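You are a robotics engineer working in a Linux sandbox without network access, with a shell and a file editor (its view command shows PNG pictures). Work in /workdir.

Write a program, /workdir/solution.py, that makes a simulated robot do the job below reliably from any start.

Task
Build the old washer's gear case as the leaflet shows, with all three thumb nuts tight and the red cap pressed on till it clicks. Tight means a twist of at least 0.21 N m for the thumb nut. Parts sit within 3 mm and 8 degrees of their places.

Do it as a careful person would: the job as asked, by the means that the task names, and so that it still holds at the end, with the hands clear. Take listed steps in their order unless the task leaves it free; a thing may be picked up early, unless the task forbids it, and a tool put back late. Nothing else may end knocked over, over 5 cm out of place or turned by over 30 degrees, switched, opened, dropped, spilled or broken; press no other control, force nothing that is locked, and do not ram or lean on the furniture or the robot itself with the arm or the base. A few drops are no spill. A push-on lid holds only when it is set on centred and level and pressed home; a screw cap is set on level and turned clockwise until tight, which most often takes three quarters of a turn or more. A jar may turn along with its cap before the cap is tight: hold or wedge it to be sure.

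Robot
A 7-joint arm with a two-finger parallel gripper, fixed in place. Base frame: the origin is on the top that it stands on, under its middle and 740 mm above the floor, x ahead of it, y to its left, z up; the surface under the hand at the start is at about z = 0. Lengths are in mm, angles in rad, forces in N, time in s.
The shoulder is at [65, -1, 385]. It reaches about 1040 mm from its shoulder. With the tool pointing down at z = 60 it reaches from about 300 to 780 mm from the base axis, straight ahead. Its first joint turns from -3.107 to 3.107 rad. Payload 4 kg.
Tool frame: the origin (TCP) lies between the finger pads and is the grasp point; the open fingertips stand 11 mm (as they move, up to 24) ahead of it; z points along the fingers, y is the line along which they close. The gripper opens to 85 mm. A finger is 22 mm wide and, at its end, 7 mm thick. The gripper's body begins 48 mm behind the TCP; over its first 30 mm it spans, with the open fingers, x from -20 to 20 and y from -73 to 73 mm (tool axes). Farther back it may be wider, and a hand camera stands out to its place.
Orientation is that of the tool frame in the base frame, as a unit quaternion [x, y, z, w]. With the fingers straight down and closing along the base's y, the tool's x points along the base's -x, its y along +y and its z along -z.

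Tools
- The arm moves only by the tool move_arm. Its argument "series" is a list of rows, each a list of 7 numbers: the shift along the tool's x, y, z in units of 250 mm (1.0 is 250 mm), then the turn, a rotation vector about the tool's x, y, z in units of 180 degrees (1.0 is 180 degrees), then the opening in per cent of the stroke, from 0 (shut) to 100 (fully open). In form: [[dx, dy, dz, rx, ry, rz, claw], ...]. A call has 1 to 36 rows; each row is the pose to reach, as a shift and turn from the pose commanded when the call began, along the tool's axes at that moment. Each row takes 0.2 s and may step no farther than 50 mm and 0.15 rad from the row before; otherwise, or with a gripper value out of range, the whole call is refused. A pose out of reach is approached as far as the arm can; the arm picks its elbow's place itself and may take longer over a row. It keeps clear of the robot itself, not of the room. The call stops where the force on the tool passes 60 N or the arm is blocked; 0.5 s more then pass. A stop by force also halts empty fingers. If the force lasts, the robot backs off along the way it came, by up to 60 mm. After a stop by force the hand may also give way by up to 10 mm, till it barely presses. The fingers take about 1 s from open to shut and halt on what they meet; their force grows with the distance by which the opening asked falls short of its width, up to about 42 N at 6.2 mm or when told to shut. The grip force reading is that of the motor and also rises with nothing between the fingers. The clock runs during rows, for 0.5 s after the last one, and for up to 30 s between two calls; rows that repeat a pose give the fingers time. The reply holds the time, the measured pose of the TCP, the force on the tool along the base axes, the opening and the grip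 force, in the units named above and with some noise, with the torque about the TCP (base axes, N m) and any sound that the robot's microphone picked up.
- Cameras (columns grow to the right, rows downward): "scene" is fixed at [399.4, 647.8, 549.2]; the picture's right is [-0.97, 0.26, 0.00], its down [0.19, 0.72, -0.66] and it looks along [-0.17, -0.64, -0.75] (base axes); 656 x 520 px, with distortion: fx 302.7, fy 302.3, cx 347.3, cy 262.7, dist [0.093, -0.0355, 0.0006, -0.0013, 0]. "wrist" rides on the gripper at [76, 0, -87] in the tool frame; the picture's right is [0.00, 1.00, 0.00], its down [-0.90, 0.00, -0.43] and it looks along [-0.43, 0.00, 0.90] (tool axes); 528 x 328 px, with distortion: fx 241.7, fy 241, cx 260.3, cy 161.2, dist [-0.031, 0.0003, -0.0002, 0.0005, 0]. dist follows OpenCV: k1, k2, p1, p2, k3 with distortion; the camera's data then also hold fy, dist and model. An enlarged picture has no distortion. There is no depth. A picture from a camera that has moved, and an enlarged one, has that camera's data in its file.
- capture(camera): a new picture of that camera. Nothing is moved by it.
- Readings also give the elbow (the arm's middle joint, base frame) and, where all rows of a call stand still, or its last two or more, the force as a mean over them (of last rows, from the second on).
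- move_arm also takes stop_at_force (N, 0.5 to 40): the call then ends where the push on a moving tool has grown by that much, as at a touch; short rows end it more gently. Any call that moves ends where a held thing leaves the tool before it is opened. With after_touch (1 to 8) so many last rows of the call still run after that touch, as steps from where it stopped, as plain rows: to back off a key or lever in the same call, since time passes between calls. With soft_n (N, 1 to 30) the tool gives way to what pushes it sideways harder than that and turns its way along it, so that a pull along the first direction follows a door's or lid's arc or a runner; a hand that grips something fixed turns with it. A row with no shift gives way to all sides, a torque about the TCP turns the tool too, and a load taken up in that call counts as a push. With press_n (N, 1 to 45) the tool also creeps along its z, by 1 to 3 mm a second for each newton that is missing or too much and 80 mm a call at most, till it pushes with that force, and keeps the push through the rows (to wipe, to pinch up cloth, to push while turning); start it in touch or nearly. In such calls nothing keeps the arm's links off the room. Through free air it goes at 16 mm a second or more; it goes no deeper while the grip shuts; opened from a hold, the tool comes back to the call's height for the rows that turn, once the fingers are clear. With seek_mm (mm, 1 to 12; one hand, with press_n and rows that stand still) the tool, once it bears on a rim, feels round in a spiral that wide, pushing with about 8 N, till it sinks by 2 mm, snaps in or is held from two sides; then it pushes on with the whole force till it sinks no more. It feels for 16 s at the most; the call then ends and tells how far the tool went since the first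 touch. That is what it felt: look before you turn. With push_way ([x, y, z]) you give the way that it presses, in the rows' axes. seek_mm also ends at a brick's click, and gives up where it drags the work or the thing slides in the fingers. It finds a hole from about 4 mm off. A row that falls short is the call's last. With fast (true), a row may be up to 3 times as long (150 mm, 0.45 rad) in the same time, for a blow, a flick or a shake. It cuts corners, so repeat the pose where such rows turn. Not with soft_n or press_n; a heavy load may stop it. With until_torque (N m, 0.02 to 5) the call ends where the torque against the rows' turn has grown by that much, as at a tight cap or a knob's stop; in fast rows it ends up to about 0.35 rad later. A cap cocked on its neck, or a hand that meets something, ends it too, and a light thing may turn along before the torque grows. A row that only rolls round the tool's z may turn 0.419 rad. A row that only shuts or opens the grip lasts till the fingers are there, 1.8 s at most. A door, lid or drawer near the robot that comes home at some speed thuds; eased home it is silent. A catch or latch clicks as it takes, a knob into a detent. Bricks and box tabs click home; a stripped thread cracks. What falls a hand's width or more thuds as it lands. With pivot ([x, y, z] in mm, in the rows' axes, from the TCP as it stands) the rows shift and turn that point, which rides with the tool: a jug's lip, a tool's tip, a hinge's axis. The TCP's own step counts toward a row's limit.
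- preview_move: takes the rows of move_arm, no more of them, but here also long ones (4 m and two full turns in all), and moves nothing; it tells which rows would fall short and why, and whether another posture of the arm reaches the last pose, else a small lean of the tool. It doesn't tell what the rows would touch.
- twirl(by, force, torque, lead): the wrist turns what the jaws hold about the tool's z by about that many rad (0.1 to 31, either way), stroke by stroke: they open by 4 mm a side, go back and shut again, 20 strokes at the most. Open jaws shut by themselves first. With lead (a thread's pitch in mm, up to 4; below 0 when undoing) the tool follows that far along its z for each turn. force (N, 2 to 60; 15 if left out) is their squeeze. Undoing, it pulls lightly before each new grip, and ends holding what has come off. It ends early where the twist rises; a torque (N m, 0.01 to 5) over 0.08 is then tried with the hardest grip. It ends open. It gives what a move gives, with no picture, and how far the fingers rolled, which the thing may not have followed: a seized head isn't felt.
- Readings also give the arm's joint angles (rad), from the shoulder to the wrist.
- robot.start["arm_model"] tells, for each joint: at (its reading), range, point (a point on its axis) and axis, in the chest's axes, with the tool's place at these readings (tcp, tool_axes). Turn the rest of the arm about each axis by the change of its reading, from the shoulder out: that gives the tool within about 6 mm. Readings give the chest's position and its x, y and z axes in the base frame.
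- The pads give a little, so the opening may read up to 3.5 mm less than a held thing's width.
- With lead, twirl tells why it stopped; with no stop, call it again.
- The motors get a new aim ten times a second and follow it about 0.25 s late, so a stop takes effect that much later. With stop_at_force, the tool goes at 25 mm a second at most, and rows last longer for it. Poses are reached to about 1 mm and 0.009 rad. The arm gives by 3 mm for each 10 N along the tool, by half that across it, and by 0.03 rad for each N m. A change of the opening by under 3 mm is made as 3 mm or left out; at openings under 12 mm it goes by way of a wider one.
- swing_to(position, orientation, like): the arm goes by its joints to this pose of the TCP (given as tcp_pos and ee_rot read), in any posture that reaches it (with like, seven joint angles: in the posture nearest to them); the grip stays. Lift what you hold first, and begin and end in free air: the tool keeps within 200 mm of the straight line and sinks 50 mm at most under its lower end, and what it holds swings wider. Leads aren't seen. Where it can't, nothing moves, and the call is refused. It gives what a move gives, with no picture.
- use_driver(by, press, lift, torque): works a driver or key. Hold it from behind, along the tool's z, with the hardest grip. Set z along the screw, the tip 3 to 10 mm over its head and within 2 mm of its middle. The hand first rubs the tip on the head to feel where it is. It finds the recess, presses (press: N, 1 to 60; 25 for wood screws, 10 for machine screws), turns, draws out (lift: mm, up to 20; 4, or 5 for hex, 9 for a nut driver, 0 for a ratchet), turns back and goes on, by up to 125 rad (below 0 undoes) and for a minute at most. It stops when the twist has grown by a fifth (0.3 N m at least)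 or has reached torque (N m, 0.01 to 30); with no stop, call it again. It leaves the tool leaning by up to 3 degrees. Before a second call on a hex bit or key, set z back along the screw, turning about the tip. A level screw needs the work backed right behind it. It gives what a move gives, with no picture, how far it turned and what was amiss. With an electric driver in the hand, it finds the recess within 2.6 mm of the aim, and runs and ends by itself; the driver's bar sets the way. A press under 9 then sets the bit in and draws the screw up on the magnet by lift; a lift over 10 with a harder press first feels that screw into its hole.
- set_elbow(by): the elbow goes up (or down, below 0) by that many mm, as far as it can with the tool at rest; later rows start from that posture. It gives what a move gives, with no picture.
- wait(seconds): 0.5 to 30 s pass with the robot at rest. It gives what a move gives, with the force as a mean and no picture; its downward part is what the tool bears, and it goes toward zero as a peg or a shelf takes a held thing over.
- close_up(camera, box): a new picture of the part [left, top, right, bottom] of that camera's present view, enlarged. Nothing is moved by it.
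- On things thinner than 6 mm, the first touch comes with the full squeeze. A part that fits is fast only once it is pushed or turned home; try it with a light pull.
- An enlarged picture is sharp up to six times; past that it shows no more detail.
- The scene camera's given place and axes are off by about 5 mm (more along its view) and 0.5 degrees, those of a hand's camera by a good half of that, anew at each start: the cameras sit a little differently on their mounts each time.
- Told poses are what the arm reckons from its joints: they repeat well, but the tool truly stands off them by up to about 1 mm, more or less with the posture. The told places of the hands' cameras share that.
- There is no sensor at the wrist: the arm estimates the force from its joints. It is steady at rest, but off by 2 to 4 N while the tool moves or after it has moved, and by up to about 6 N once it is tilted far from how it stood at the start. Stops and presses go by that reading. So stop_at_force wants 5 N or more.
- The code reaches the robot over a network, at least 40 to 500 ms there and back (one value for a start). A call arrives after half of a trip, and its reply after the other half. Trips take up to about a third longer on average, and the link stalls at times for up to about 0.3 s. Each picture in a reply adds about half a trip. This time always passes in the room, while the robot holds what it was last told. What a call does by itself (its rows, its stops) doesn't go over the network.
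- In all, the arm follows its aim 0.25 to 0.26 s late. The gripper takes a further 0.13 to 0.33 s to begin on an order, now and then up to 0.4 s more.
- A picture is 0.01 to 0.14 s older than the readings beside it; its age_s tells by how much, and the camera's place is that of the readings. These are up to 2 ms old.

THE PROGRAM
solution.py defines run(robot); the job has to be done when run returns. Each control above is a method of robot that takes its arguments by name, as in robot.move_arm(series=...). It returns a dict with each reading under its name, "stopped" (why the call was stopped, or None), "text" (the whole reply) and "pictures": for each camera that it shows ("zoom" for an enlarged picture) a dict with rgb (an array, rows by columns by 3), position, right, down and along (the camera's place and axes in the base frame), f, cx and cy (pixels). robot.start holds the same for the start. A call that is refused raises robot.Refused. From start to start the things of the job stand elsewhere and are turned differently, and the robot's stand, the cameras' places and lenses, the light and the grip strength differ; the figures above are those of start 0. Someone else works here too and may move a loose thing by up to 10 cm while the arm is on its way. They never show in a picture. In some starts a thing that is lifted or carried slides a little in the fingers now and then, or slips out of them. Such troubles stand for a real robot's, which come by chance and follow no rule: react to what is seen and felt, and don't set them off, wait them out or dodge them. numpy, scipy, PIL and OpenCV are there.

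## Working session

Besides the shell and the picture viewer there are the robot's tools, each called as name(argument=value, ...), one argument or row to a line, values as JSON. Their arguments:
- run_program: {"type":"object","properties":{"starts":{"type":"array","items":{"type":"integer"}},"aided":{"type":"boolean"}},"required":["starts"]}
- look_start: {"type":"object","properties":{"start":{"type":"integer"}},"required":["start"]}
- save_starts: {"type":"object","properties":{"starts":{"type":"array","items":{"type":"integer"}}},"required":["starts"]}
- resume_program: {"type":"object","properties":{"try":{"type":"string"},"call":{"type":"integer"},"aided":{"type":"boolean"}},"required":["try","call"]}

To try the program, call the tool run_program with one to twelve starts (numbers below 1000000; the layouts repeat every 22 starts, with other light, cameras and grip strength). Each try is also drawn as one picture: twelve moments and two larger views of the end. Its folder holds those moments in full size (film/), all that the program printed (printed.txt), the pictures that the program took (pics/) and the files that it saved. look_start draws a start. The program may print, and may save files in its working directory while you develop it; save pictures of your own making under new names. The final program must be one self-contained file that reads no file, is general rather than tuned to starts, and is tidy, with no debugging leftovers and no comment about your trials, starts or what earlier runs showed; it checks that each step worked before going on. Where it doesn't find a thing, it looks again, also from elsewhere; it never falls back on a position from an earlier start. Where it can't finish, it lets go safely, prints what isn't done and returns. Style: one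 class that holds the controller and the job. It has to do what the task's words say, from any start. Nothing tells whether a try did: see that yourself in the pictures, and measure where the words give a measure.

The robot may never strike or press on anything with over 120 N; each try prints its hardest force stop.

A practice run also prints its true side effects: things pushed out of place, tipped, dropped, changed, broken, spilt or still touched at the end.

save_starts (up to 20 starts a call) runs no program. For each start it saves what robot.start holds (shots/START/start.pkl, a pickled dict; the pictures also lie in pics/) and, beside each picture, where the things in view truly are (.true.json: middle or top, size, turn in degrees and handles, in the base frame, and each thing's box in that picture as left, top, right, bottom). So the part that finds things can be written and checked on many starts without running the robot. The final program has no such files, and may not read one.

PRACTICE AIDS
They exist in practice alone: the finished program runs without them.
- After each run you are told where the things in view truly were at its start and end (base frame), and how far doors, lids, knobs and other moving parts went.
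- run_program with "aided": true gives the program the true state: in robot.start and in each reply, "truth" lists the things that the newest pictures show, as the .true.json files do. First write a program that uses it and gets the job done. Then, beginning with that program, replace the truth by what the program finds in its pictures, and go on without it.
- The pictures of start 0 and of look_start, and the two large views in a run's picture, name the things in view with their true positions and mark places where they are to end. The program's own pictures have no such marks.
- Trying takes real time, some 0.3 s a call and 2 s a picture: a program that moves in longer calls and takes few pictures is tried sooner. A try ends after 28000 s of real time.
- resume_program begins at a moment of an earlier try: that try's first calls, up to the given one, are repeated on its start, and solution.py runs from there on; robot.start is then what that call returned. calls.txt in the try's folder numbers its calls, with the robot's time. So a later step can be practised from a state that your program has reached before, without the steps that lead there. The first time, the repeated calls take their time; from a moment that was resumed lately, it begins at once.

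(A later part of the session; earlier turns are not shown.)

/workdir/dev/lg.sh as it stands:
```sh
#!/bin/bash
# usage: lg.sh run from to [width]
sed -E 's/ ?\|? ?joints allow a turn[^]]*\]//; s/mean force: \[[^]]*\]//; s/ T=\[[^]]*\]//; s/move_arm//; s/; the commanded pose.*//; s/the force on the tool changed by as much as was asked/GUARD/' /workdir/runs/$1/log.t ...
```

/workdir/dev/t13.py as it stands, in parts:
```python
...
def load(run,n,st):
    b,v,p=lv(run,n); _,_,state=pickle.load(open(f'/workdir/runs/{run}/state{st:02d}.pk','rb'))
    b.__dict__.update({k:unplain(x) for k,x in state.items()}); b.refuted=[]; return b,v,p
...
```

run_program(
  starts=[6600,6601,6602,6603,6604,6606,6607,6608,6609,6610,6612,6614],
)

```text
start 6600: the program ran to its end; ended at 1176 s after 817 calls; force stops 0; side effects: none; picture: runs/025_start6600/film.png
truly, at the start (base frame, mm): thrust bearing middle [478.0, 472.0, 20.0], turned -180.0 degrees; thrust bearing middle [528.0, 472.0, 20.0], turned -180.0 degrees; flanged bush middle [485.0, 415.0, 26.0], turned -180.0 degrees; planet gear middle [215.0, 465.0, 21.0], turned -180.0 degrees; flanged bush middle [540.0, 415.0, 26.0], turned -180.0 degrees; planet gear middle [153.0, 465.0, 21.0], turned -180.0 degrees; flanged bush middle [595.0, 415.0, 26.0], turned -180.0 degrees; planet gear middle [91.0, 465.0, 21.0], turned -180.0 degrees; flanged bush middle [650.0, 415.0, 26.0], turned -180.0 degrees; planet gear middle [29.0, 465.0, 21.0], turned -180.0 degrees; sun gear shaft middle [485.0, 340.0, 51.0], turned -180.0 degrees; ring gear middle [615.0, 298.0, 27.0], turned -180.0 degrees; gear case cover middle [160.0, 303.0, 19.0], turned 180.0 degrees; shaft seal middle [25.0, 270.0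, 20.0], turned -180.0 degrees; belt pulley middle [28.0, 345.0, 16.0], turned -180.0 degrees; thumb nut middle [585.0, 472.0, 16.0], turned -180.0 degrees
truly, at the end (base frame, mm): ring gear middle [351.0, 347.0, 41.0], turned -135.0 degrees; gear case cover middle [351.0, 335.0, 70.0], turned -180.0 degrees; belt pulley middle [351.0, 346.0, 99.0], turned 180.0 degrees; thumb nut middle [413.0, 381.0, 73.0], turned 173.0 degrees; thumb nut middle [290.0, 382.0, 73.0], turned -152.0 degrees; thumb nut middle [351.0, 275.0, 73.0], turned 178.0 degrees; shaft cap middle [351.0, 347.0, 116.0], turned 178.0 degrees; gear case base middle [351.0, 346.0, 45.0], turned 180.0 degrees; green work board middle [350.0, 360.0, 9.0], turned 180.0 degrees; leaflet middle [413.0, 81.0, 133.0], turned 175.0 degrees
bearing: stopped in row 1: the held thing left the tool; the commanded pose is now the measured one
bearing: stopped in row 1: the held thing left the tool; the commanded pose is now the measured one
seal: stopped in row 1: the held thing left the tool; the commanded pose is now the measured one
The gear case is built: the thumb nuts are tight and the cap has clicked.

start 6601: the program ran to its end; ended at 1503 s after 985 calls; force stops 0; side effects: none; picture: runs/025_start6601/film.png
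truly, at the start (base frame, mm): thrust bearing middle [478.0, 472.0, 20.0], turned -180.0 degrees; thrust bearing middle [528.0, 472.0, 20.0], turned -180.0 degrees; flanged bush middle [485.0, 415.0, 26.0], turned -180.0 degrees; planet gear middle [215.0, 465.0, 21.0], turned -180.0 degrees; flanged bush middle [540.0, 415.0, 26.0], turned -180.0 degrees; planet gear middle [153.0, 465.0, 21.0], turned -180.0 degrees; flanged bush middle [595.0, 415.0, 26.0], turned -180.0 degrees; planet gear middle [91.0, 465.0, 21.0], turned -180.0 degrees; flanged bush middle [650.0, 415.0, 26.0], turned -180.0 degrees; planet gear middle [29.0, 465.0, 21.0], turned -180.0 degrees; sun gear shaft middle [485.0, 340.0, 51.0], turned -180.0 degrees; ring gear middle [615.0, 298.0, 27.0], turned -180.0 degrees; gear case cover middle [160.0, 303.0, 19.0], turned 180.0 degrees; shaft seal middle [25.0, 270.0, 20.0], turned -180.0 degrees; belt pulley middle [28.0, 345.0, 16.0], turned -180.0 degrees; thumb nut middle [585.0, 472.0, 16.0], turned -180.0 degrees
truly, at the end (base frame, mm): ring gear middle [352.0, 346.0, 41.0], turned -135.0 degrees; gear case cover middle [352.0, 334.0, 70.0], turned 180.0 degrees; belt pulley middle [351.0, 346.0, 99.0], turned 180.0 degrees; thumb nut middle [413.0, 381.0, 73.0], turned 150.0 degrees; thumb nut middle [290.0, 382.0, 73.0], turned -163.0 degrees; thumb nut middle [351.0, 275.0, 73.0], turned -55.0 degrees; shaft cap middle [351.0, 346.0, 116.0], turned 180.0 degrees; gear case base middle [351.0, 346.0, 45.0], turned 180.0 degrees; green work board middle [350.0, 360.0, 9.0], turned 180.0 degrees; leaflet middle [378.0, 93.0, 133.0], turned 179.0 degrees
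sun: it would not go on
sun: it would not go on
nut: stopped in row 8: the held thing left the tool; the commanded pose is now the measured one
nut: stopped in row 14: the held thing left the tool; the commanded pose is now the measured one
The gear case is built: the thumb nuts are tight and the cap has clicked.

start 6602: the program ran to its end; ended at 1356 s after 809 calls; force stops 0; side effects: none; picture: runs/025_start6602/film.png
truly, at the start (base frame, mm): thrust bearing middle [478.0, 472.0, 20.0], turned -180.0 degrees; thrust bearing middle [528.0, 472.0, 20.0], turned -180.0 degrees; flanged bush middle [485.0, 415.0, 26.0], turned -180.0 degrees; planet gear middle [215.0, 465.0, 21.0], turned -180.0 degrees; flanged bush middle [540.0, 415.0, 26.0], turned -180.0 degrees; planet gear middle [153.0, 465.0, 21.0], turned -180.0 degrees; flanged bush middle [595.0, 415.0, 26.0], turned -180.0 degrees; planet gear middle [91.0, 465.0, 21.0], turned -180.0 degrees; flanged bush middle [650.0, 415.0, 26.0], turned -180.0 degrees; planet gear middle [29.0, 465.0, 21.0], turned -180.0 degrees; sun gear shaft middle [485.0, 340.0, 51.0], turned -180.0 degrees; ring gear middle [615.0, 298.0, 27.0], turned -180.0 degrees; gear case cover middle [160.0, 303.0, 19.0], turned 180.0 degrees; shaft seal middle [25.0, 270.0, 20.0], turned -180.0 degrees; belt pulley middle [28.0, 345.0, 16.0], turned -180.0 degrees; thumb nut middle [585.0, 472.0, 16.0], turned -180.0 degrees
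truly, at the end (base frame, mm): ring gear middle [352.0, 347.0, 41.0], turned -135.0 degrees; gear case cover middle [352.0, 335.0, 70.0], turned 179.0 degrees; belt pulley middle [352.0, 347.0, 99.0], turned 179.0 degrees; thumb nut middle [414.0, 382.0, 73.0], turned 98.0 degrees; thumb nut middle [291.0, 383.0, 73.0], turned -165.0 degrees; thumb nut middle [351.0, 276.0, 73.0], turned 171.0 degrees; shaft cap middle [352.0, 347.0, 116.0], turned -180.0 degrees; gear case base middle [352.0, 347.0, 45.0], turned 179.0 degrees; green work board middle [351.0, 361.0, 9.0], turned 180.0 degrees; leaflet middle [380.0, 74.0, 133.0], turned -178.0 degrees
bearing: stopped in row 1: the held thing left the tool; the commanded pose is now the measured one
bearing: stopped in row 1: the held thing left the tool; the commanded pose is now the measured one
seal: stopped in row 2: the held thing left the tool; the commanded pose is now the measured one
The gear case is built: the thumb nuts are tight and the cap has clicked.

start 6603: the program ran to its end; ended at 85 s after 38 calls; force stops 0; side effects: none; picture: runs/025_start6603/film.png
truly, at the start (base frame, mm): thrust bearing middle [478.0, 472.0, 20.0], turned -180.0 degrees; thrust bearing middle [528.0, 472.0, 20.0], turned -180.0 degrees; flanged bush middle [485.0, 415.0, 26.0], turned -180.0 degrees; planet gear middle [215.0, 465.0, 21.0], turned -180.0 degrees; flanged bush middle [540.0, 415.0, 26.0], turned -180.0 degrees; planet gear middle [153.0, 465.0, 21.0], turned -180.0 degrees; flanged bush middle [595.0, 415.0, 26.0], turned -180.0 degrees; planet gear middle [91.0, 465.0, 21.0], turned -180.0 degrees; flanged bush middle [650.0, 415.0, 26.0], turned -180.0 degrees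; planet gear middle [29.0, 465.0, 21.0], turned -180.0 degrees; sun gear shaft middle [485.0, 340.0, 51.0], turned -180.0 degrees; ring gear middle [615.0, 298.0, 27.0], turned -180.0 degrees; gear case cover middle [160.0, 303.0, 19.0], turned 180.0 degrees; shaft seal middle [25.0, 270.0, 20.0], turned -180.0 degrees; belt pulley middle [28.0, 345.0, 16.0], turned -180.0 degrees; thumb nut middle [585.0, 472.0, 16.0], turned -180.0 degrees
truly, at the end (base frame, mm): thrust bearing middle [478.0, 472.0, 20.0], turned -180.0 degrees; thrust bearing middle [528.0, 472.0, 20.0], turned -180.0 degrees; flanged bush middle [485.0, 415.0, 26.0], turned -180.0 degrees; planet gear middle [215.0, 465.0, 21.0], turned -180.0 degrees; flanged bush middle [540.0, 415.0, 26.0], turned -180.0 degrees; planet gear middle [153.0, 465.0, 21.0], turned -180.0 degrees; flanged bush middle [595.0, 415.0, 26.0], turned -180.0 degrees; planet gear middle [91.0, 465.0, 21.0], turned -180.0 degrees; flanged bush middle [650.0, 415.0, 26.0], turned -180.0 degrees; planet gear middle [29.0, 465.0, 21.0], turned -180.0 degrees; sun gear shaft middle [485.0, 340.0, 51.0], turned -180.0 degrees; ring gear middle [615.0, 298.0, 27.0], turned -180.0 degrees; gear case cover middle [160.0, 303.0, 19.0], turned 180.0 degrees; shaft seal middle [25.0, 270.0, 20.0], turned -180.0 degrees; belt pulley middle [28.0, 345.0, 16.0], turned -180.0 degrees; thumb nut middle [585.0, 472.0, 16.0], turned -180.0 degrees
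base: it was not found
base: it was not found
base: a pose was out of reach
Not finished: the base could not be measured. Still to be fitted: 2 bearing, 4 bush, 4 planet, 1 sun, 1 ring, 1 cover, 3 nut, 1 seal, 1 pulley, 1 cap.

start 6604: the program ran to its end; ended at 1518 s after 939 calls; force stops 0; side effects: none; picture: runs/025_start6604/film.png
truly, at the start (base frame, mm): thrust bearing middle [478.0, 472.0, 20.0], turned -180.0 degrees; thrust bearing middle [528.0, 472.0, 20.0], turned -180.0 degrees; flanged bush middle [485.0, 415.0, 26.0], turned -180.0 degrees; planet gear middle [215.0, 465.0, 21.0], turned -180.0 degrees; flanged bush middle [540.0, 415.0, 26.0], turned -180.0 degrees; planet gear middle [153.0, 465.0, 21.0], turned -180.0 degrees; flanged bush middle [595.0, 415.0, 26.0], turned -180.0 degrees; planet gear middle [91.0, 465.0, 21.0], turned -180.0 degrees; flanged bush middle [650.0, 415.0, 26.0], turned -180.0 degrees; planet gear middle [29.0, 465.0, 21.0], turned -180.0 degrees; sun gear shaft middle [485.0, 340.0, 51.0], turned -180.0 degrees; ring gear middle [615.0, 298.0, 27.0], turned -180.0 degrees; gear case cover middle [160.0, 303.0, 19.0], turned 180.0 degrees; shaft seal middle [25.0, 270.0, 20.0], turned -180.0 degrees; belt pulley middle [28.0, 345.0, 16.0], turned -180.0 degrees; thumb nut middle [585.0, 472.0, 16.0], turned -180.0 degrees
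truly, at the end (base frame, mm): sun gear shaft middle [486.0, 341.0, 51.0], turned 179.0 degrees; ring gear middle [352.0, 348.0, 41.0], turned -135.0 degrees; gear case cover middle [351.0, 335.0, 70.0], turned 180.0 degrees; belt pulley middle [355.0, 358.0, 99.0], turned -180.0 degrees; thumb nut middle [413.0, 383.0, 73.0], turned 172.0 degrees; thumb nut middle [290.0, 383.0, 73.0], turned -107.0 degrees; thumb nut middle [351.0, 277.0, 73.0], turned 178.0 degrees; shaft cap middle [354.0, 357.0, 115.0], turned 180.0 degrees; gear case base middle [351.0, 348.0, 45.0], turned 180.0 degrees; green work board middle [351.0, 361.0, 9.0], turned 180.0 degrees; leaflet middle [357.0, 79.0, 133.0], turned 179.0 degrees
bush: stopped in row 5: the held thing left the tool; the commanded pose is now the measured one
sun: stopped in row 4: the held thing left the tool; the commanded pose is now the measured one
seal: stopped in row 9: the held thing left the tool; the commanded pose is now the measured one
Not finished: a cap was not found. Still to be fitted: 1 cap.

start 6606: the program ran to its end; ended at 1254 s after 831 calls; force stops 0; side effects: none; picture: runs/025_start6606/film.png
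truly, at the start (base frame, mm): thrust bearing middle [478.0, 472.0, 20.0], turned -180.0 degrees; thrust bearing middle [528.0, 472.0, 20.0], turned -180.0 degrees; flanged bush middle [485.0, 415.0, 26.0], turned -180.0 degrees; planet gear middle [215.0, 465.0, 21.0], turned -180.0 degrees; flanged bush middle [540.0, 415.0, 26.0], turned -180.0 degrees; planet gear middle [153.0, 465.0, 21.0], turned -180.0 degrees; flanged bush middle [595.0, 415.0, 26.0], turned -180.0 degrees; planet gear middle [91.0, 465.0, 21.0], turned -180.0 degrees; flanged bush middle [650.0, 415.0, 26.0], turned -180.0 degrees; planet gear middle [29.0, 465.0, 21.0], turned -180.0 degrees; sun gear shaft middle [485.0, 340.0, 51.0], turned -180.0 degrees; ring gear middle [615.0, 298.0, 27.0], turned -180.0 degrees; gear case cover middle [160.0, 303.0, 19.0], turned 180.0 degrees; shaft seal middle [25.0, 270.0, 20.0], turned -180.0 degrees; belt pulley middle [28.0, 345.0, 16.0], turned -180.0 degrees; thumb nut middle [585.0, 472.0, 16.0], turned -180.0 degrees
truly, at the end (base frame, mm): ring gear middle [351.0, 346.0, 41.0], turned -136.0 degrees; gear case cover middle [350.0, 335.0, 70.0], turned 180.0 degrees; belt pulley middle [351.0, 347.0, 99.0], turned -180.0 degrees; thumb nut middle [413.0, 382.0, 73.0], turned 96.0 degrees; thumb nut middle [290.0, 382.0, 73.0], turned -101.0 degrees; thumb nut middle [351.0, 276.0, 73.0], turned -176.0 degrees; shaft cap middle [351.0, 347.0, 116.0], turned 180.0 degrees; gear case base middle [351.0, 347.0, 45.0], turned 180.0 degrees; green work board middle [350.0, 361.0, 9.0], turned 180.0 degrees; leaflet middle [432.0, 62.0, 133.0], turned -173.0 degrees
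bush: stopped in row 8: the held thing left the tool; the commanded pose is now the measured one
bearing: stopped in row 1: the held thing left the tool; the commanded pose is now the measured one
seal: stopped in row 1: the held thing left the tool; the commanded pose is now the measured one
The gear case is built: the thumb nuts are tight and the cap has clicked.

start 6607: the program ran to its end; ended at 1191 s after 838 calls; force stops 0; side effects: none; picture: runs/025_start6607/film.png
truly, at the start (base frame, mm): thrust bearing middle [478.0, 472.0, 20.0], turned -180.0 degrees; thrust bearing middle [528.0, 472.0, 20.0], turned -180.0 degrees; flanged bush middle [485.0, 415.0, 26.0], turned -180.0 degrees; planet gear middle [215.0, 465.0, 21.0], turned -180.0 degrees; flanged bush middle [540.0, 415.0, 26.0], turned -180.0 degrees; planet gear middle [153.0, 465.0, 21.0], turned -180.0 degrees; flanged bush middle [595.0, 415.0, 26.0], turned -180.0 degrees; planet gear middle [91.0, 465.0, 21.0], turned -180.0 degrees; flanged bush middle [650.0, 415.0, 26.0], turned -180.0 degrees; planet gear middle [29.0, 465.0, 21.0], turned -180.0 degrees; sun gear shaft middle [485.0, 340.0, 51.0], turned -180.0 degrees; ring gear middle [615.0, 298.0, 27.0], turned -180.0 degrees; gear case cover middle [160.0, 303.0, 19.0], turned 180.0 degrees; shaft seal middle [25.0, 270.0, 20.0], turned -180.0 degrees; belt pulley middle [28.0, 345.0, 16.0], turned -180.0 degrees; thumb nut middle [585.0, 472.0, 16.0], turned -180.0 degrees
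truly, at the end (base frame, mm): ring gear middle [352.0, 347.0, 41.0], turned -135.0 degrees; gear case cover middle [352.0, 334.0, 70.0], turned 180.0 degrees; belt pulley middle [352.0, 346.0, 99.0], turned -180.0 degrees; thumb nut middle [413.0, 382.0, 73.0], turned 164.0 degrees; thumb nut middle [290.0, 382.0, 73.0], turned -109.0 degrees; thumb nut middle [351.0, 275.0, 73.0], turned 168.0 degrees; shaft cap middle [352.0, 346.0, 116.0], turned -180.0 degrees; gear case base middle [351.0, 346.0, 45.0], turned 180.0 degrees; green work board middle [350.0, 361.0, 9.0], turned 180.0 degrees; leaflet middle [395.0, 82.0, 133.0], turned -177.0 degrees
bearing: stopped in row 1: the held thing left the tool; the commanded pose is now the measured one
bearing: stopped in row 1: the held thing left the tool; the commanded pose is now the measured one
bearing: stopped in row 1: the held thing left the tool; the commanded pose is now the measured one
seal: stopped in row 1: the held thing left the tool; the commanded pose is now the measured one
The gear case is built: the thumb nuts are tight and the cap has clicked.

start 6608: the program ran to its end; ended at 1246 s after 825 calls; force stops 0; side effects: none; picture: runs/025_start6608/film.png
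truly, at the start (base frame, mm): thrust bearing middle [478.0, 472.0, 20.0], turned -180.0 degrees; thrust bearing middle [528.0, 472.0, 20.0], turned -180.0 degrees; flanged bush middle [485.0, 415.0, 26.0], turned -180.0 degrees; planet gear middle [215.0, 465.0, 21.0], turned -180.0 degrees; flanged bush middle [540.0, 415.0, 26.0], turned -180.0 degrees; planet gear middle [153.0, 465.0, 21.0], turned -180.0 degrees; flanged bush middle [595.0, 415.0, 26.0], turned -180.0 degrees; planet gear middle [91.0, 465.0, 21.0], turned -180.0 degrees; flanged bush middle [650.0, 415.0, 26.0], turned -180.0 degrees; planet gear middle [29.0, 465.0, 21.0], turned -180.0 degrees; sun gear shaft middle [485.0, 340.0, 51.0], turned -180.0 degrees; ring gear middle [615.0, 298.0, 27.0], turned -180.0 degrees; gear case cover middle [160.0, 303.0, 19.0], turned 180.0 degrees; shaft seal middle [25.0, 270.0, 20.0], turned -180.0 degrees; belt pulley middle [28.0, 345.0, 16.0], turned -180.0 degrees; thumb nut middle [585.0, 472.0, 16.0], turned -180.0 degrees
truly, at the end (base frame, mm): ring gear middle [350.0, 346.0, 41.0], turned -136.0 degrees; gear case cover middle [351.0, 334.0, 70.0], turned 180.0 degrees; belt pulley middle [351.0, 347.0, 99.0], turned 178.0 degrees; thumb nut middle [413.0, 381.0, 73.0], turned 95.0 degrees; thumb nut middle [290.0, 382.0, 73.0], turned -155.0 degrees; thumb nut middle [350.0, 275.0, 73.0], turned 175.0 degrees; shaft cap middle [351.0, 346.0, 116.0], turned -180.0 degrees; gear case base middle [351.0, 346.0, 45.0], turned 180.0 degrees; green work board middle [350.0, 360.0, 9.0], turned 180.0 degrees; leaflet middle [394.0, 72.0, 133.0], turned -174.0 degrees
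The gear case is built: the thumb nuts are tight and the cap has clicked.

start 6609: the program ran to its end; ended at 1157 s after 790 calls; force stops 0; side effects: none; picture: runs/025_start6609/film.png
truly, at the start (base frame, mm): thrust bearing middle [478.0, 472.0, 20.0], turned -180.0 degrees; thrust bearing middle [528.0, 472.0, 20.0], turned -180.0 degrees; flanged bush middle [485.0, 415.0, 26.0], turned -180.0 degrees; planet gear middle [215.0, 465.0, 21.0], turned -180.0 degrees; flanged bush middle [540.0, 415.0, 26.0], turned -180.0 degrees; planet gear middle [153.0, 465.0, 21.0], turned -180.0 degrees; flanged bush middle [595.0, 415.0, 26.0], turned -180.0 degrees; planet gear middle [91.0, 465.0, 21.0], turned -180.0 degrees; flanged bush middle [650.0, 415.0, 26.0], turned -180.0 degrees; planet gear middle [29.0, 465.0, 21.0], turned -180.0 degrees; sun gear shaft middle [485.0, 340.0, 51.0], turned -180.0 degrees; ring gear middle [615.0, 298.0, 27.0], turned -180.0 degrees; gear case cover middle [160.0, 303.0, 19.0], turned 180.0 degrees; shaft seal middle [25.0, 270.0, 20.0], turned -180.0 degrees; belt pulley middle [28.0, 345.0, 16.0], turned -180.0 degrees; thumb nut middle [585.0, 472.0, 16.0], turned -180.0 degrees
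truly, at the end (base frame, mm): ring gear middle [350.0, 347.0, 41.0], turned -134.0 degrees; gear case cover middle [351.0, 335.0, 70.0], turned 180.0 degrees; belt pulley middle [351.0, 347.0, 99.0], turned -180.0 degrees; thumb nut middle [412.0, 382.0, 73.0], turned -177.0 degrees; thumb nut middle [289.0, 382.0, 73.0], turned -155.0 degrees; thumb nut middle [350.0, 276.0, 73.0], turned 174.0 degrees; shaft cap middle [351.0, 347.0, 116.0], turned 180.0 degrees; gear case base middle [351.0, 347.0, 45.0], turned 180.0 degrees; green work board middle [350.0, 361.0, 9.0], turned 180.0 degrees; leaflet middle [354.0, 75.0, 133.0], turned 176.0 degrees
bush: stopped in row 8: the held thing left the tool; the commanded pose is now the measured one
bearing: stopped in row 1: the held thing left the tool; the commanded pose is now the measured one
The gear case is built: the thumb nuts are tight and the cap has clicked.

start 6610: the program ran to its end; ended at 1261 s after 808 calls; force stops 0; side effects: none; picture: runs/025_start6610/film.png
truly, at the start (base frame, mm): thrust bearing middle [478.0, 472.0, 20.0], turned -180.0 degrees; thrust bearing middle [528.0, 472.0, 20.0], turned -180.0 degrees; flanged bush middle [485.0, 415.0, 26.0], turned -180.0 degrees; planet gear middle [215.0, 465.0, 21.0], turned -180.0 degrees; flanged bush middle [540.0, 415.0, 26.0], turned -180.0 degrees; planet gear middle [153.0, 465.0, 21.0], turned -180.0 degrees; flanged bush middle [595.0, 415.0, 26.0], turned -180.0 degrees; planet gear middle [91.0, 465.0, 21.0], turned -180.0 degrees; flanged bush middle [650.0, 415.0, 26.0], turned -180.0 degrees; planet gear middle [29.0, 465.0, 21.0], turned -180.0 degrees; sun gear shaft middle [485.0, 340.0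, 51.0], turned -180.0 degrees; ring gear middle [615.0, 298.0, 27.0], turned -180.0 degrees; gear case cover middle [160.0, 303.0, 19.0], turned 180.0 degrees; shaft seal middle [25.0, 270.0, 20.0], turned -180.0 degrees; belt pulley middle [28.0, 345.0, 16.0], turned -180.0 degrees; thumb nut middle [585.0, 472.0, 16.0], turned -180.0 degrees
truly, at the end (base frame, mm): ring gear middle [351.0, 347.0, 41.0], turned -135.0 degrees; gear case cover middle [350.0, 334.0, 70.0], turned 180.0 degrees; belt pulley middle [350.0, 346.0, 99.0], turned 180.0 degrees; thumb nut middle [412.0, 382.0, 73.0], turned 102.0 degrees; thumb nut middle [290.0, 382.0, 73.0], turned -161.0 degrees; thumb nut middle [350.0, 275.0, 73.0], turned 173.0 degrees; shaft cap middle [351.0, 346.0, 116.0], turned -180.0 degrees; gear case base middle [351.0, 346.0, 45.0], turned 180.0 degrees; green work board middle [350.0, 361.0, 9.0], turned 180.0 degrees; leaflet middle [376.0, 62.0, 133.0], turned 171.0 degrees
planet: it is no longer where it was
bearing: stopped in row 1: the held thing left the tool; the commanded pose is now the measured one
The gear case is built: the thumb nuts are tight and the cap has clicked.

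start 6612: the program ran to its end; ended at 1302 s after 827 calls; force stops 0; side effects: none; picture: runs/025_start6612/film.png
truly, at the start (base frame, mm): thrust bearing middle [478.0, 472.0, 20.0], turned -180.0 degrees; thrust bearing middle [528.0, 472.0, 20.0], turned -180.0 degrees; flanged bush middle [485.0, 415.0, 26.0], turned -180.0 degrees; planet gear middle [215.0, 465.0, 21.0], turned -180.0 degrees; flanged bush middle [540.0, 415.0, 26.0], turned -180.0 degrees; planet gear middle [153.0, 465.0, 21.0], turned -180.0 degrees; flanged bush middle [595.0, 415.0, 26.0], turned -180.0 degrees; planet gear middle [91.0, 465.0, 21.0], turned -180.0 degrees; flanged bush middle [650.0, 415.0, 26.0], turned -180.0 degrees; planet gear middle [29.0, 465.0, 21.0], turned -180.0 degrees; sun gear shaft middle [485.0, 340.0, 51.0], turned -180.0 degrees; ring gear middle [615.0, 298.0, 27.0], turned -180.0 degrees; gear case cover middle [160.0, 303.0, 19.0], turned 180.0 degrees; shaft seal middle [25.0, 270.0, 20.0], turned -180.0 degrees; belt pulley middle [28.0, 345.0, 16.0], turned -180.0 degrees; thumb nut middle [585.0, 472.0, 16.0], turned -180.0 degrees
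truly, at the end (base frame, mm): ring gear middle [351.0, 346.0, 41.0], turned -135.0 degrees; gear case cover middle [351.0, 333.0, 70.0], turned 180.0 degrees; belt pulley middle [352.0, 346.0, 99.0], turned 180.0 degrees; thumb nut middle [413.0, 381.0, 73.0], turned 94.0 degrees; thumb nut middle [290.0, 382.0, 73.0], turned -154.0 degrees; thumb nut middle [351.0, 275.0, 73.0], turned 175.0 degrees; shaft cap middle [351.0, 346.0, 116.0], turned 180.0 degrees; gear case base middle [351.0, 346.0, 45.0], turned 180.0 degrees; green work board middle [350.0, 361.0, 9.0], turned 180.0 degrees; leaflet middle [429.0, 82.0, 133.0], turned -177.0 degrees
planet: it is no longer where it was
bearing: stopped in row 6: the held thing left the tool; the commanded pose is now the measured one
The gear case is built: the thumb nuts are tight and the cap has clicked.

start 6614: the program ran to its end; ended at 1348 s after 771 calls; force stops 0; side effects: none; picture: runs/025_start6614/film.png
truly, at the start (base frame, mm): thrust bearing middle [478.0, 472.0, 20.0], turned -180.0 degrees; thrust bearing middle [528.0, 472.0, 20.0], turned -180.0 degrees; flanged bush middle [485.0, 415.0, 26.0], turned -180.0 degrees; planet gear middle [215.0, 465.0, 21.0], turned -180.0 degrees; flanged bush middle [540.0, 415.0, 26.0], turned -180.0 degrees; planet gear middle [153.0, 465.0, 21.0], turned -180.0 degrees; flanged bush middle [595.0, 415.0, 26.0], turned -180.0 degrees; planet gear middle [91.0, 465.0, 21.0], turned -180.0 degrees; flanged bush middle [650.0, 415.0, 26.0], turned -180.0 degrees; planet gear middle [29.0, 465.0, 21.0], turned -180.0 degrees; sun gear shaft middle [485.0, 340.0, 51.0], turned -180.0 degrees; ring gear middle [615.0, 298.0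, 27.0], turned -180.0 degrees; gear case cover middle [160.0, 303.0, 19.0], turned 180.0 degrees; shaft seal middle [25.0, 270.0, 20.0], turned -180.0 degrees; belt pulley middle [28.0, 345.0, 16.0], turned -180.0 degrees; thumb nut middle [585.0, 472.0, 16.0], turned -180.0 degrees
truly, at the end (base frame, mm): ring gear middle [351.0, 347.0, 41.0], turned -135.0 degrees; gear case cover middle [352.0, 335.0, 70.0], turned 180.0 degrees; belt pulley middle [351.0, 347.0, 99.0], turned -180.0 degrees; thumb nut middle [413.0, 382.0, 73.0], turned 85.0 degrees; thumb nut middle [290.0, 382.0, 73.0], turned -153.0 degrees; thumb nut middle [351.0, 275.0, 73.0], turned 176.0 degrees; shaft cap middle [352.0, 347.0, 116.0], turned 180.0 degrees; gear case base middle [351.0, 346.0, 45.0], turned 180.0 degrees; green work board middle [351.0, 361.0, 9.0], turned 180.0 degrees; leaflet middle [341.0, 69.0, 133.0], turned -178.0 degrees
bearing: stopped in row 1: the held thing left the tool; the commanded pose is now the measured one
The gear case is built: the thumb nuts are tight and the cap has clicked.
```

```bash
cd /workdir; cut -c1-220 runs/025_start6603/log.txt | sed -E 's/ T=\[[^]]*\]//' | head -50; ls runs/025_start6603 | head -30
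```

```text
#1 t=4 r=2 move_arm[15] survey<_survey2  p=[344.2, 352.0, 361.3] F=[0.0, -1.2, 0.3] gap=85.2 gf=0.0 j7=0.52 
#2 t=7 r=2 move_arm[11] travel<overview  p=[589.5, 372.2, 284.9] F=[-1.2, -1.7, -0.1] gap=85.2 gf=0.1 j7=0.84 
#3 t=7 close_up look<overview {'box': [104, 1, 418, 196]}
#4 t=10 r=2 move_arm[11] travel<overview  p=[343.7, 371.5, 284.8] F=[-0.8, -1.2, -0.2] gap=85.2 gf=0.0 j7=0.47 
#5 t=10 close_up look<overview {'box': [103, 0, 418, 196]}
#6 t=13 r=2 move_arm[11] travel<overview  p=[98.4, 372.1, 284.8] F=[0.2, -1.7, -0.3] gap=85.2 gf=0.1 j7=-0.09 
#7 t=13 close_up look<overview {'box': [103, 1, 417, 197]}
#8 t=16 r=1 move_arm[2] untwist<survey  p=[98.5, 372.3, 361.1] F=[-0.5, -0.9, -1.7] gap=85.2 gf=0.1 j7=-0.03 
#9 t=19 r=2 move_arm[6] untwist<survey  p=[343.7, 424.0, 360.4] F=[0.7, -0.2, 0.0] gap=85.2 gf=0.0 j7=0.43 
#10 t=23 r=3 swing_to[0] untwist<survey {'position': [343.99993896484375, 423.9999542236328, 361.0], 'like': [-0.047, 0.62, -0.686, 1.466, 0.405, 1.203, 2.449], 'orientation': [0.7071067811865477, 0.7071067811865475, 4.3
  -> untwist None
#11 t=25 r=1 move_arm[3] survey<_survey2  p=[343.8, 352.8, 360.3] F=[0.2, -0.4, 0.1] gap=85.2 gf=0.0 j7=0.97 
#12 t=29 r=3 move_arm[11] travel<overview  p=[98.4, 372.2, 284.6] F=[0.8, -1.1, -0.8] gap=85.2 gf=0.1 j7=0.11 
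#13 t=29 close_up look<overview {'box': [103, 2, 417, 197]}
#14 t=32 r=2 move_arm[11] travel<overview  p=[344.6, 371.8, 284.8] F=[-1.1, -0.3, -0.8] gap=85.2 gf=0.1 j7=0.70 
#15 t=32 close_up look<overview {'box': [102, 1, 417, 196]}
#16 t=36 r=2 move_arm[11] travel<overview  p=[589.2, 371.9, 284.5] F=[-0.2, -0.7, 0.0] gap=85.2 gf=0.1 j7=1.00 
#17 t=36 close_up look<overview {'box': [103, 1, 418, 197]}
#18 t=38 r=1 move_arm[2] untwist<survey  p=[589.5, 372.5, 361.4] F=[-0.1, -1.3, -1.7] gap=85.2 gf=0.0 j7=0.98 
#19 t=40 r=1 move_arm[6] untwist<survey  p=[343.2, 423.7, 361.1] F=[0.2, -1.1, -0.7] gap=85.2 gf=0.1 j7=0.62 
#20 t=43 r=2 swing_to[0] untwist<survey {'position': [343.99993896484375, 423.9999542236328, 361.0], 'like': [-0.047, 0.62, -0.686, 1.466, 0.405, 1.203, 2.449], 'orientation': [0.7071067811865477, 0.7071067811865475, 4.3
  -> untwist None
#21 t=44 r=1 move_arm[3] survey<_survey2  p=[343.8, 351.4, 361.5] F=[-0.6, 0.3, 0.3] gap=85.2 gf=0.0 j7=0.99 
#22 t=48 r=3 move_arm[15] travel<overview  p=[692.1, 234.8, 285.1] F=[-0.9, 0.6, 0.0] gap=85.2 gf=0.0 j7=1.40 
#23 t=48 close_up look<overview {'box': [117, 0, 428, 193]}
#24 t=52 r=2 move_arm[9] travel<overview  p=[591.6, 410.8, 285.6] F=[-0.3, -0.7, -0.2] gap=85.2 gf=0.1 j7=1.10 
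#25 t=52 close_up look<overview {'box': [226, 0, 466, 149]}
#26 t=55 r=2 move_arm[10] travel<overview  p=[465.7, 239.2, 285.1] F=[1.2, 0.0, -0.6] gap=85.2 gf=0.0 j7=1.41 
#27 t=55 close_up look<overview {'box': [104, 0, 418, 195]}
#28 t=58 r=2 move_arm[11] travel<overview  p=[465.8, 504.6, 284.2] F=[-1.6, -2.3, -0.9] gap=85.2 gf=0.0 j7=0.92 
#29 t=58 close_up look<overview {'box': [103, 0, 418, 196]}
#30 t=63 r=3 move_arm[14] travel<overview  p=[221.7, 239.5, 284.3] F=[0.0, -0.3, -0.7] gap=85.2 gf=0.0 j7=0.69 
#31 t=63 close_up look<overview {'box': [103, 0, 418, 196]}
#32 t=66 r=2 move_arm[11] travel<overview  p=[222.8, 503.9, 284.1] F=[-0.9, -1.3, -0.6] gap=85.2 gf=0.0 j7=0.45 
#33 t=66 close_up look<overview {'box': [103, 0, 417, 195]}
#34 t=71 r=3 move_arm[14] travel<overview  p=[-14.7, 247.0, 284.1] F=[-0.2, -0.7, -1.0] gap=85.2 gf=0.0 j7=-0.34 out of reach, approached as far as the arm can: row 13 (row 13: the arm would meet th
#35 t=75 r=2 move_arm[2] untwist<survey  p=[-13.9, 246.9, 361.2] F=[-1.8, -0.2, -1.7] gap=85.2 gf=0.1 j7=-0.66 
#36 t=78 r=2 move_arm[9] untwist<survey  p=[343.5, 423.4, 361.0] F=[-0.6, -0.7, 0.4] gap=85.2 gf=0.1 j7=0.00 
#37 t=84 r=4 swing_to[0] untwist<survey {'position': [343.99993896484375, 423.9999542236328, 361.0], 'like': [-0.047, 0.62, -0.686, 1.466, 0.405, 1.203, 2.449], 'orientation': [0.7071067811865477, 0.7071067811865475, 4.3
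  -> untwist None
Traceback (most recent call last):
  File "solution.py", line 1575, in _bld2
    try: _bld(self)
         ~~~~^^^^^^
  File "solution.py", line 1424, in build
    self.survey()
    ~~~~~~~~~~~^^
  File "solution.py", line 1567, in _survey2
    if not _RESUME: return _survey(self)
                           ~~~~~~~^^^^^^
calls.txt
film
film.png
log.txt
pics
printed.txt
solution.py
start.pk
v0003.pkl
v0005.pkl
v0007.pkl
v0013.pkl
v0015.pkl
v0017.pkl
v0023.pkl
v0025.pkl
v0027.pkl
v0029.pkl
v0031.pkl
v0033.pkl
```

```bash
cd /workdir; c=$(grep "== install [0-9]* sun" runs/025_start6604/log.txt | sed -E 's/.*at call ([0-9]+).*/\1/'); dev/lg.sh 025_start6604 $c $((c+30)) 200
```

```text
   fit height_on planet [381.05, 344.59, 30.69] axis [0.033, 0.032] head -0.0 score 0.48 tint [0.85, 0.08] d=[-0.5, -0.8, -1.1]
  -> height_on -1.0975915558117109
== install 10 sun at call 220 t=353 real=604
#221 t=355 r=1 [6] travel<locate  p=[485.9, 340.6, 127.8] F=[-0.4, 1.6, 1.0] gap=30.7 gf=0.0 j7=0.73 
   fit recognise sun [485.18, 341.32, 9.97] axis [0.0, 0.0] head 0.0 score 0.44 tint [0.78, 0.04] d=[-0.8, 0.3, 2.2]
  -> locate sun 486,341,8 0.44 => sun 485,340,8 0.39
#223 t=357 r=1 [3] travel<pick  p=[485.8, 340.7, 129.5] F=[-0.3, 1.5, 0.7] gap=22.0 gf=0.1 j7=0.73 
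#224 t=359 r=1 [8] pick<install {'stop_at_force': 10} p=[485.2, 340.1, 88.9] F=[0.8, 0.3, 0.9] gap=22.0 gf=0.0 j7=0.71 
#225 t=361 r=4 [1] grip<pick  p=[485.2, 339.9, 88.7] F=[1.0, 0.4, 1.0] gap=12.1 gf=32.2 j7=0.71 
  -> pick None
#226 t=362 r=6 [8] travel<sight  p=[433.9, 336.8, 176.2] F=[1.6, 0.1, -0.2] gap=0.0 gf=26.8 j7=0.67 stopped in row 4: the held thing left the tool
  !! sight: Setback stopped in row 4: the held thing left the tool
  !! put_on: Setback stopped in row 4: the held thing left the tool
#227 t=363 r=1 [1] grip<regroup  p=[433.4, 336.8, 176.7] F=[1.6, -1.2, -0.1] gap=0.0 gf=26.5 j7=0.67 
#228 t=365 r=1 [5] travel<height_on  p=[349.8, 345.5, 163.7] F=[0.4, 0.6, 0.1] gap=0.0 gf=26.4 j7=0.52 
   fit height_on sun [350.11, 347.49, 31.7] axis [0.004, -0.001] head 0.0 score 0.32 tint [0.84, 0.68] d=[0.1, 2.2, -0.1]
  -> height_on -0.08440298335229812
== install 11 bearing at call 229 t=365 real=622
#230 t=368 r=2 [10] travel<locate  p=[529.5, 472.6, 81.4] F=[-0.3, 0.2, -0.5] gap=31.9 gf=0.1 j7=0.68 
   fit recognise bearing [528.21, 472.29, 15.32] axis [0.0, 0.0] head 0.0 score 0.80 tint [0.89, 0.0] d=[-2.0, -0.1, 7.5]
  -> locate bearing 530,472,8 0.67 => bearing 528,472,15 0.75
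#232 t=370 r=1 [3] travel<pick  p=[528.2, 472.8, 81.7] F=[0.0, 0.4, -0.2] gap=36.0 gf=0.1 j7=0.68 
#233 t=372 r=1 [9] pick<install {'stop_at_force': 10} p=[528.7, 472.2, 41.7] F=[-0.3, -0.3, 1.1] gap=36.0 gf=0.0 j7=0.68 
#234 t=374 r=5 [1] grip<pick  p=[528.7, 472.1, 41.6] F=[-0.4, -0.1, 1.2] gap=26.0 gf=33.2 j7=0.68 
  -> pick None
#235 t=377 r=6 [10] travel<sight  p=[361.4, 333.4, 157.4] F=[0.8, 0.8, -1.3] gap=26.0 gf=32.7 j7=1.16 
   fit measure_held bearing [360.75, 334.25, 131.63] axis [0.003, 0.0] head 45.4 score 0.67 tint [0.65, 0.07] d=[-0.4, 0.7, 0.5]
   fit sight sun tip [350.91, 341.01, 110.78] axis [0.0, 0.0] head 0.0 score 0.15 tint [0.91, 0.88] d=[0.9, -4.3, 0.0]
  -> sight None
#237 t=378 r=1 [1] start_on<put_on  p=[350.9, 344.1, 157.2] F=[0.3, 0.1, 0.1] gap=26.0 gf=32.5 j7=1.12 
#238 t=379 r=1 [2] start_on<put_on {'stop_at_force': 10} p=[351.1, 344.3, 149.1] F=[1.0, -0.7, 0.5] gap=26.0 gf=32.7 j7=1.12 
#239 t=380 r=1 [1] start_on<put_on  p=[350.3, 345.0, 144.7] F=[0.0, -0.5, -0.3] gap=26.0 gf=32.7 j7=1.11 
#240 t=382 r=1 [3] start_on<put_on  p=[350.3, 344.4, 137.2] F=[0.4, -0.1, 1.3] gap=26.0 gf=32.7 j7=1.11 
  -> start_on True
#241 t=383 r=1 [3] put_on<install  p=[350.8, 344.1, 131.4] F=[-0.2, 1.2, 0.1] gap=26.0 gf=33.0 j7=1.10 
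#242 t=384 r=1 [1] release<let_go  p=[350.8, 344.3, 131.6] F=[-0.1, 1.2, 0.1] gap=26.0 gf=32.2 j7=1.10 
#243 t=386 r=2 [1] grip<release  p=[350.8, 344.3, 131.6] F=[-0.1, 1.2, 0.1] gap=31.9 gf=0.0 j7=1.10 
#244 t=387 r=1 [1] let_go<put_on  p=[350.3, 344.1, 152.9] F=[0.5, 1.4, -1.3] gap=31.9 gf=0.1 j7=1.12 
  -> put_on None
#245 t=388 r=1 [3] travel<height_on  p=[349.8, 345.0, 162.7] F=[-0.2, 0.5, 0.0] gap=31.9 gf=0.1 j7=1.11 
   fit height_on bearing [349.29, 344.05, 39.4] axis [0.045, 0.155] head -0.2 score 0.34 tint [0.74, 0.38] d=[-0.7, -1.2, -8.4]
  -> height_on -7.071262732931613
#247 t=391 r=2 [9] travel<poise  p=[350.4, 345.0, 152.1] F=[0.8, 0.1, 1.0] gap=31.9 gf=0.0 j7=0.53 
#248 t=393 r=1 [1] grip<poise  p=[350.3, 344.9, 151.8] F=[0.4, 0.1, 0.9] gap=14.9 gf=0.1 j7=0.53 
#249 t=394 r=1 [2] poise<press  p=[349.7, 345.6, 77.8] F=[0.8, 1.1, 2.0] gap=14.9 gf=0.0 j7=0.50 
#250 t=395 r=1 [1] press<install  p=[351.2, 345.5, 76.2] F=[0.6, 0.9, 1.3] gap=14.9 gf=0.4 j7=0.50 
```

```bash
cd /workdir; cat > /tmp/pk.py <<'E'
import pickle,sys,cv2,numpy as np,glob
cols,w=int(sys.argv[1]),int(sys.argv[2]); ims=[]
for a in sys.argv[3:]:
    r,ns=a.split(':')
    for n in ns.split(','):
        p=pickle.load(open(f'/workdir/runs/{r}/v{int(n):04d}.pkl','rb')); im=p['rgb'][:,:,::-1]
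        im=cv2.resize(im,(w,w*328//528),interpolation=cv2.INTER_AREA); cv2.putText(im,f'{r[4:]} {n}',(4,16),0,.5,(0,255,255),1); ims.append(im)
while len(ims)%cols: ims.append(ims[0]*0)
cv2.imwrite('/tmp/a.png',np.vstack([np.hstack(ims[i:i+cols]) for i in range(0,len(ims),cols)]))
E
python /tmp/pk.py 2 528 025_start6603:5,15 025_start6604:229 025_start6602:5; cat dev/t11.py | head -40
```

```text
# upright stock test on stored surveys
import sys; sys.path.insert(0,'/workdir/dev')
from t6 import *
from t1 import TR
good={n:[] for n in TR if n!='base'}; bad={n:[] for n in good}; t0=time.time()
for run in [r.split('/')[-1] for r in sorted(glob.glob('/workdir/runs/0[12][0579]_start*'))]:
    if run[:3] in('016','010') or run in('017_start0','017_start1','017_start2','017_start6'): continue
    vs=sorted(int(f[-8:-4]) for f in glob.glob(f'/workdir/runs/{run}/v*.pkl'))
    mount=lv(run,vs[9])[2]['mount']; seen={n:{} for n in good}
    for n_ in vs[:3]:
        b,v,p=lv(run,n_); v.camera=v.told@mount; spot=np.r_[p['tcp'][0],p['tcp'][1]-20,7.5]
        for n in good:
            b.built=[];b.loose=[];b.refuted=[]
            for t in b.candidates(v,n,spot,175):
                ds=[np.linalg.norm(t.pose[:2,3]-q) for q in TR[n]]; d=min(ds)
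                if d<7: seen[n][np.argmin(ds)]=max(seen[n].get(np.argmin(ds),0),t.likeness)
                elif d>radius(n)+8 and not any(np.linalg.norm(t.pose[:2,3]-q)<radius(m)+10 for m in TR for q in TR[m]): bad[n].append((round(float(t.likeness),2),run,*t.pose[:2,3].round().astype(int).tolist()))
    for n in good: good[n]+=[(round(float(seen[n].get(k,0)),2),run[4:],k) for k in range(len(TR[n]))]
print(time.time()-t0)
for n in good: print(n,sorted(good[n])[:3],'med',np.median([g[0] for g in good[n]]),'\n     BAD',sorted(bad[n])[::-1][:3])
```

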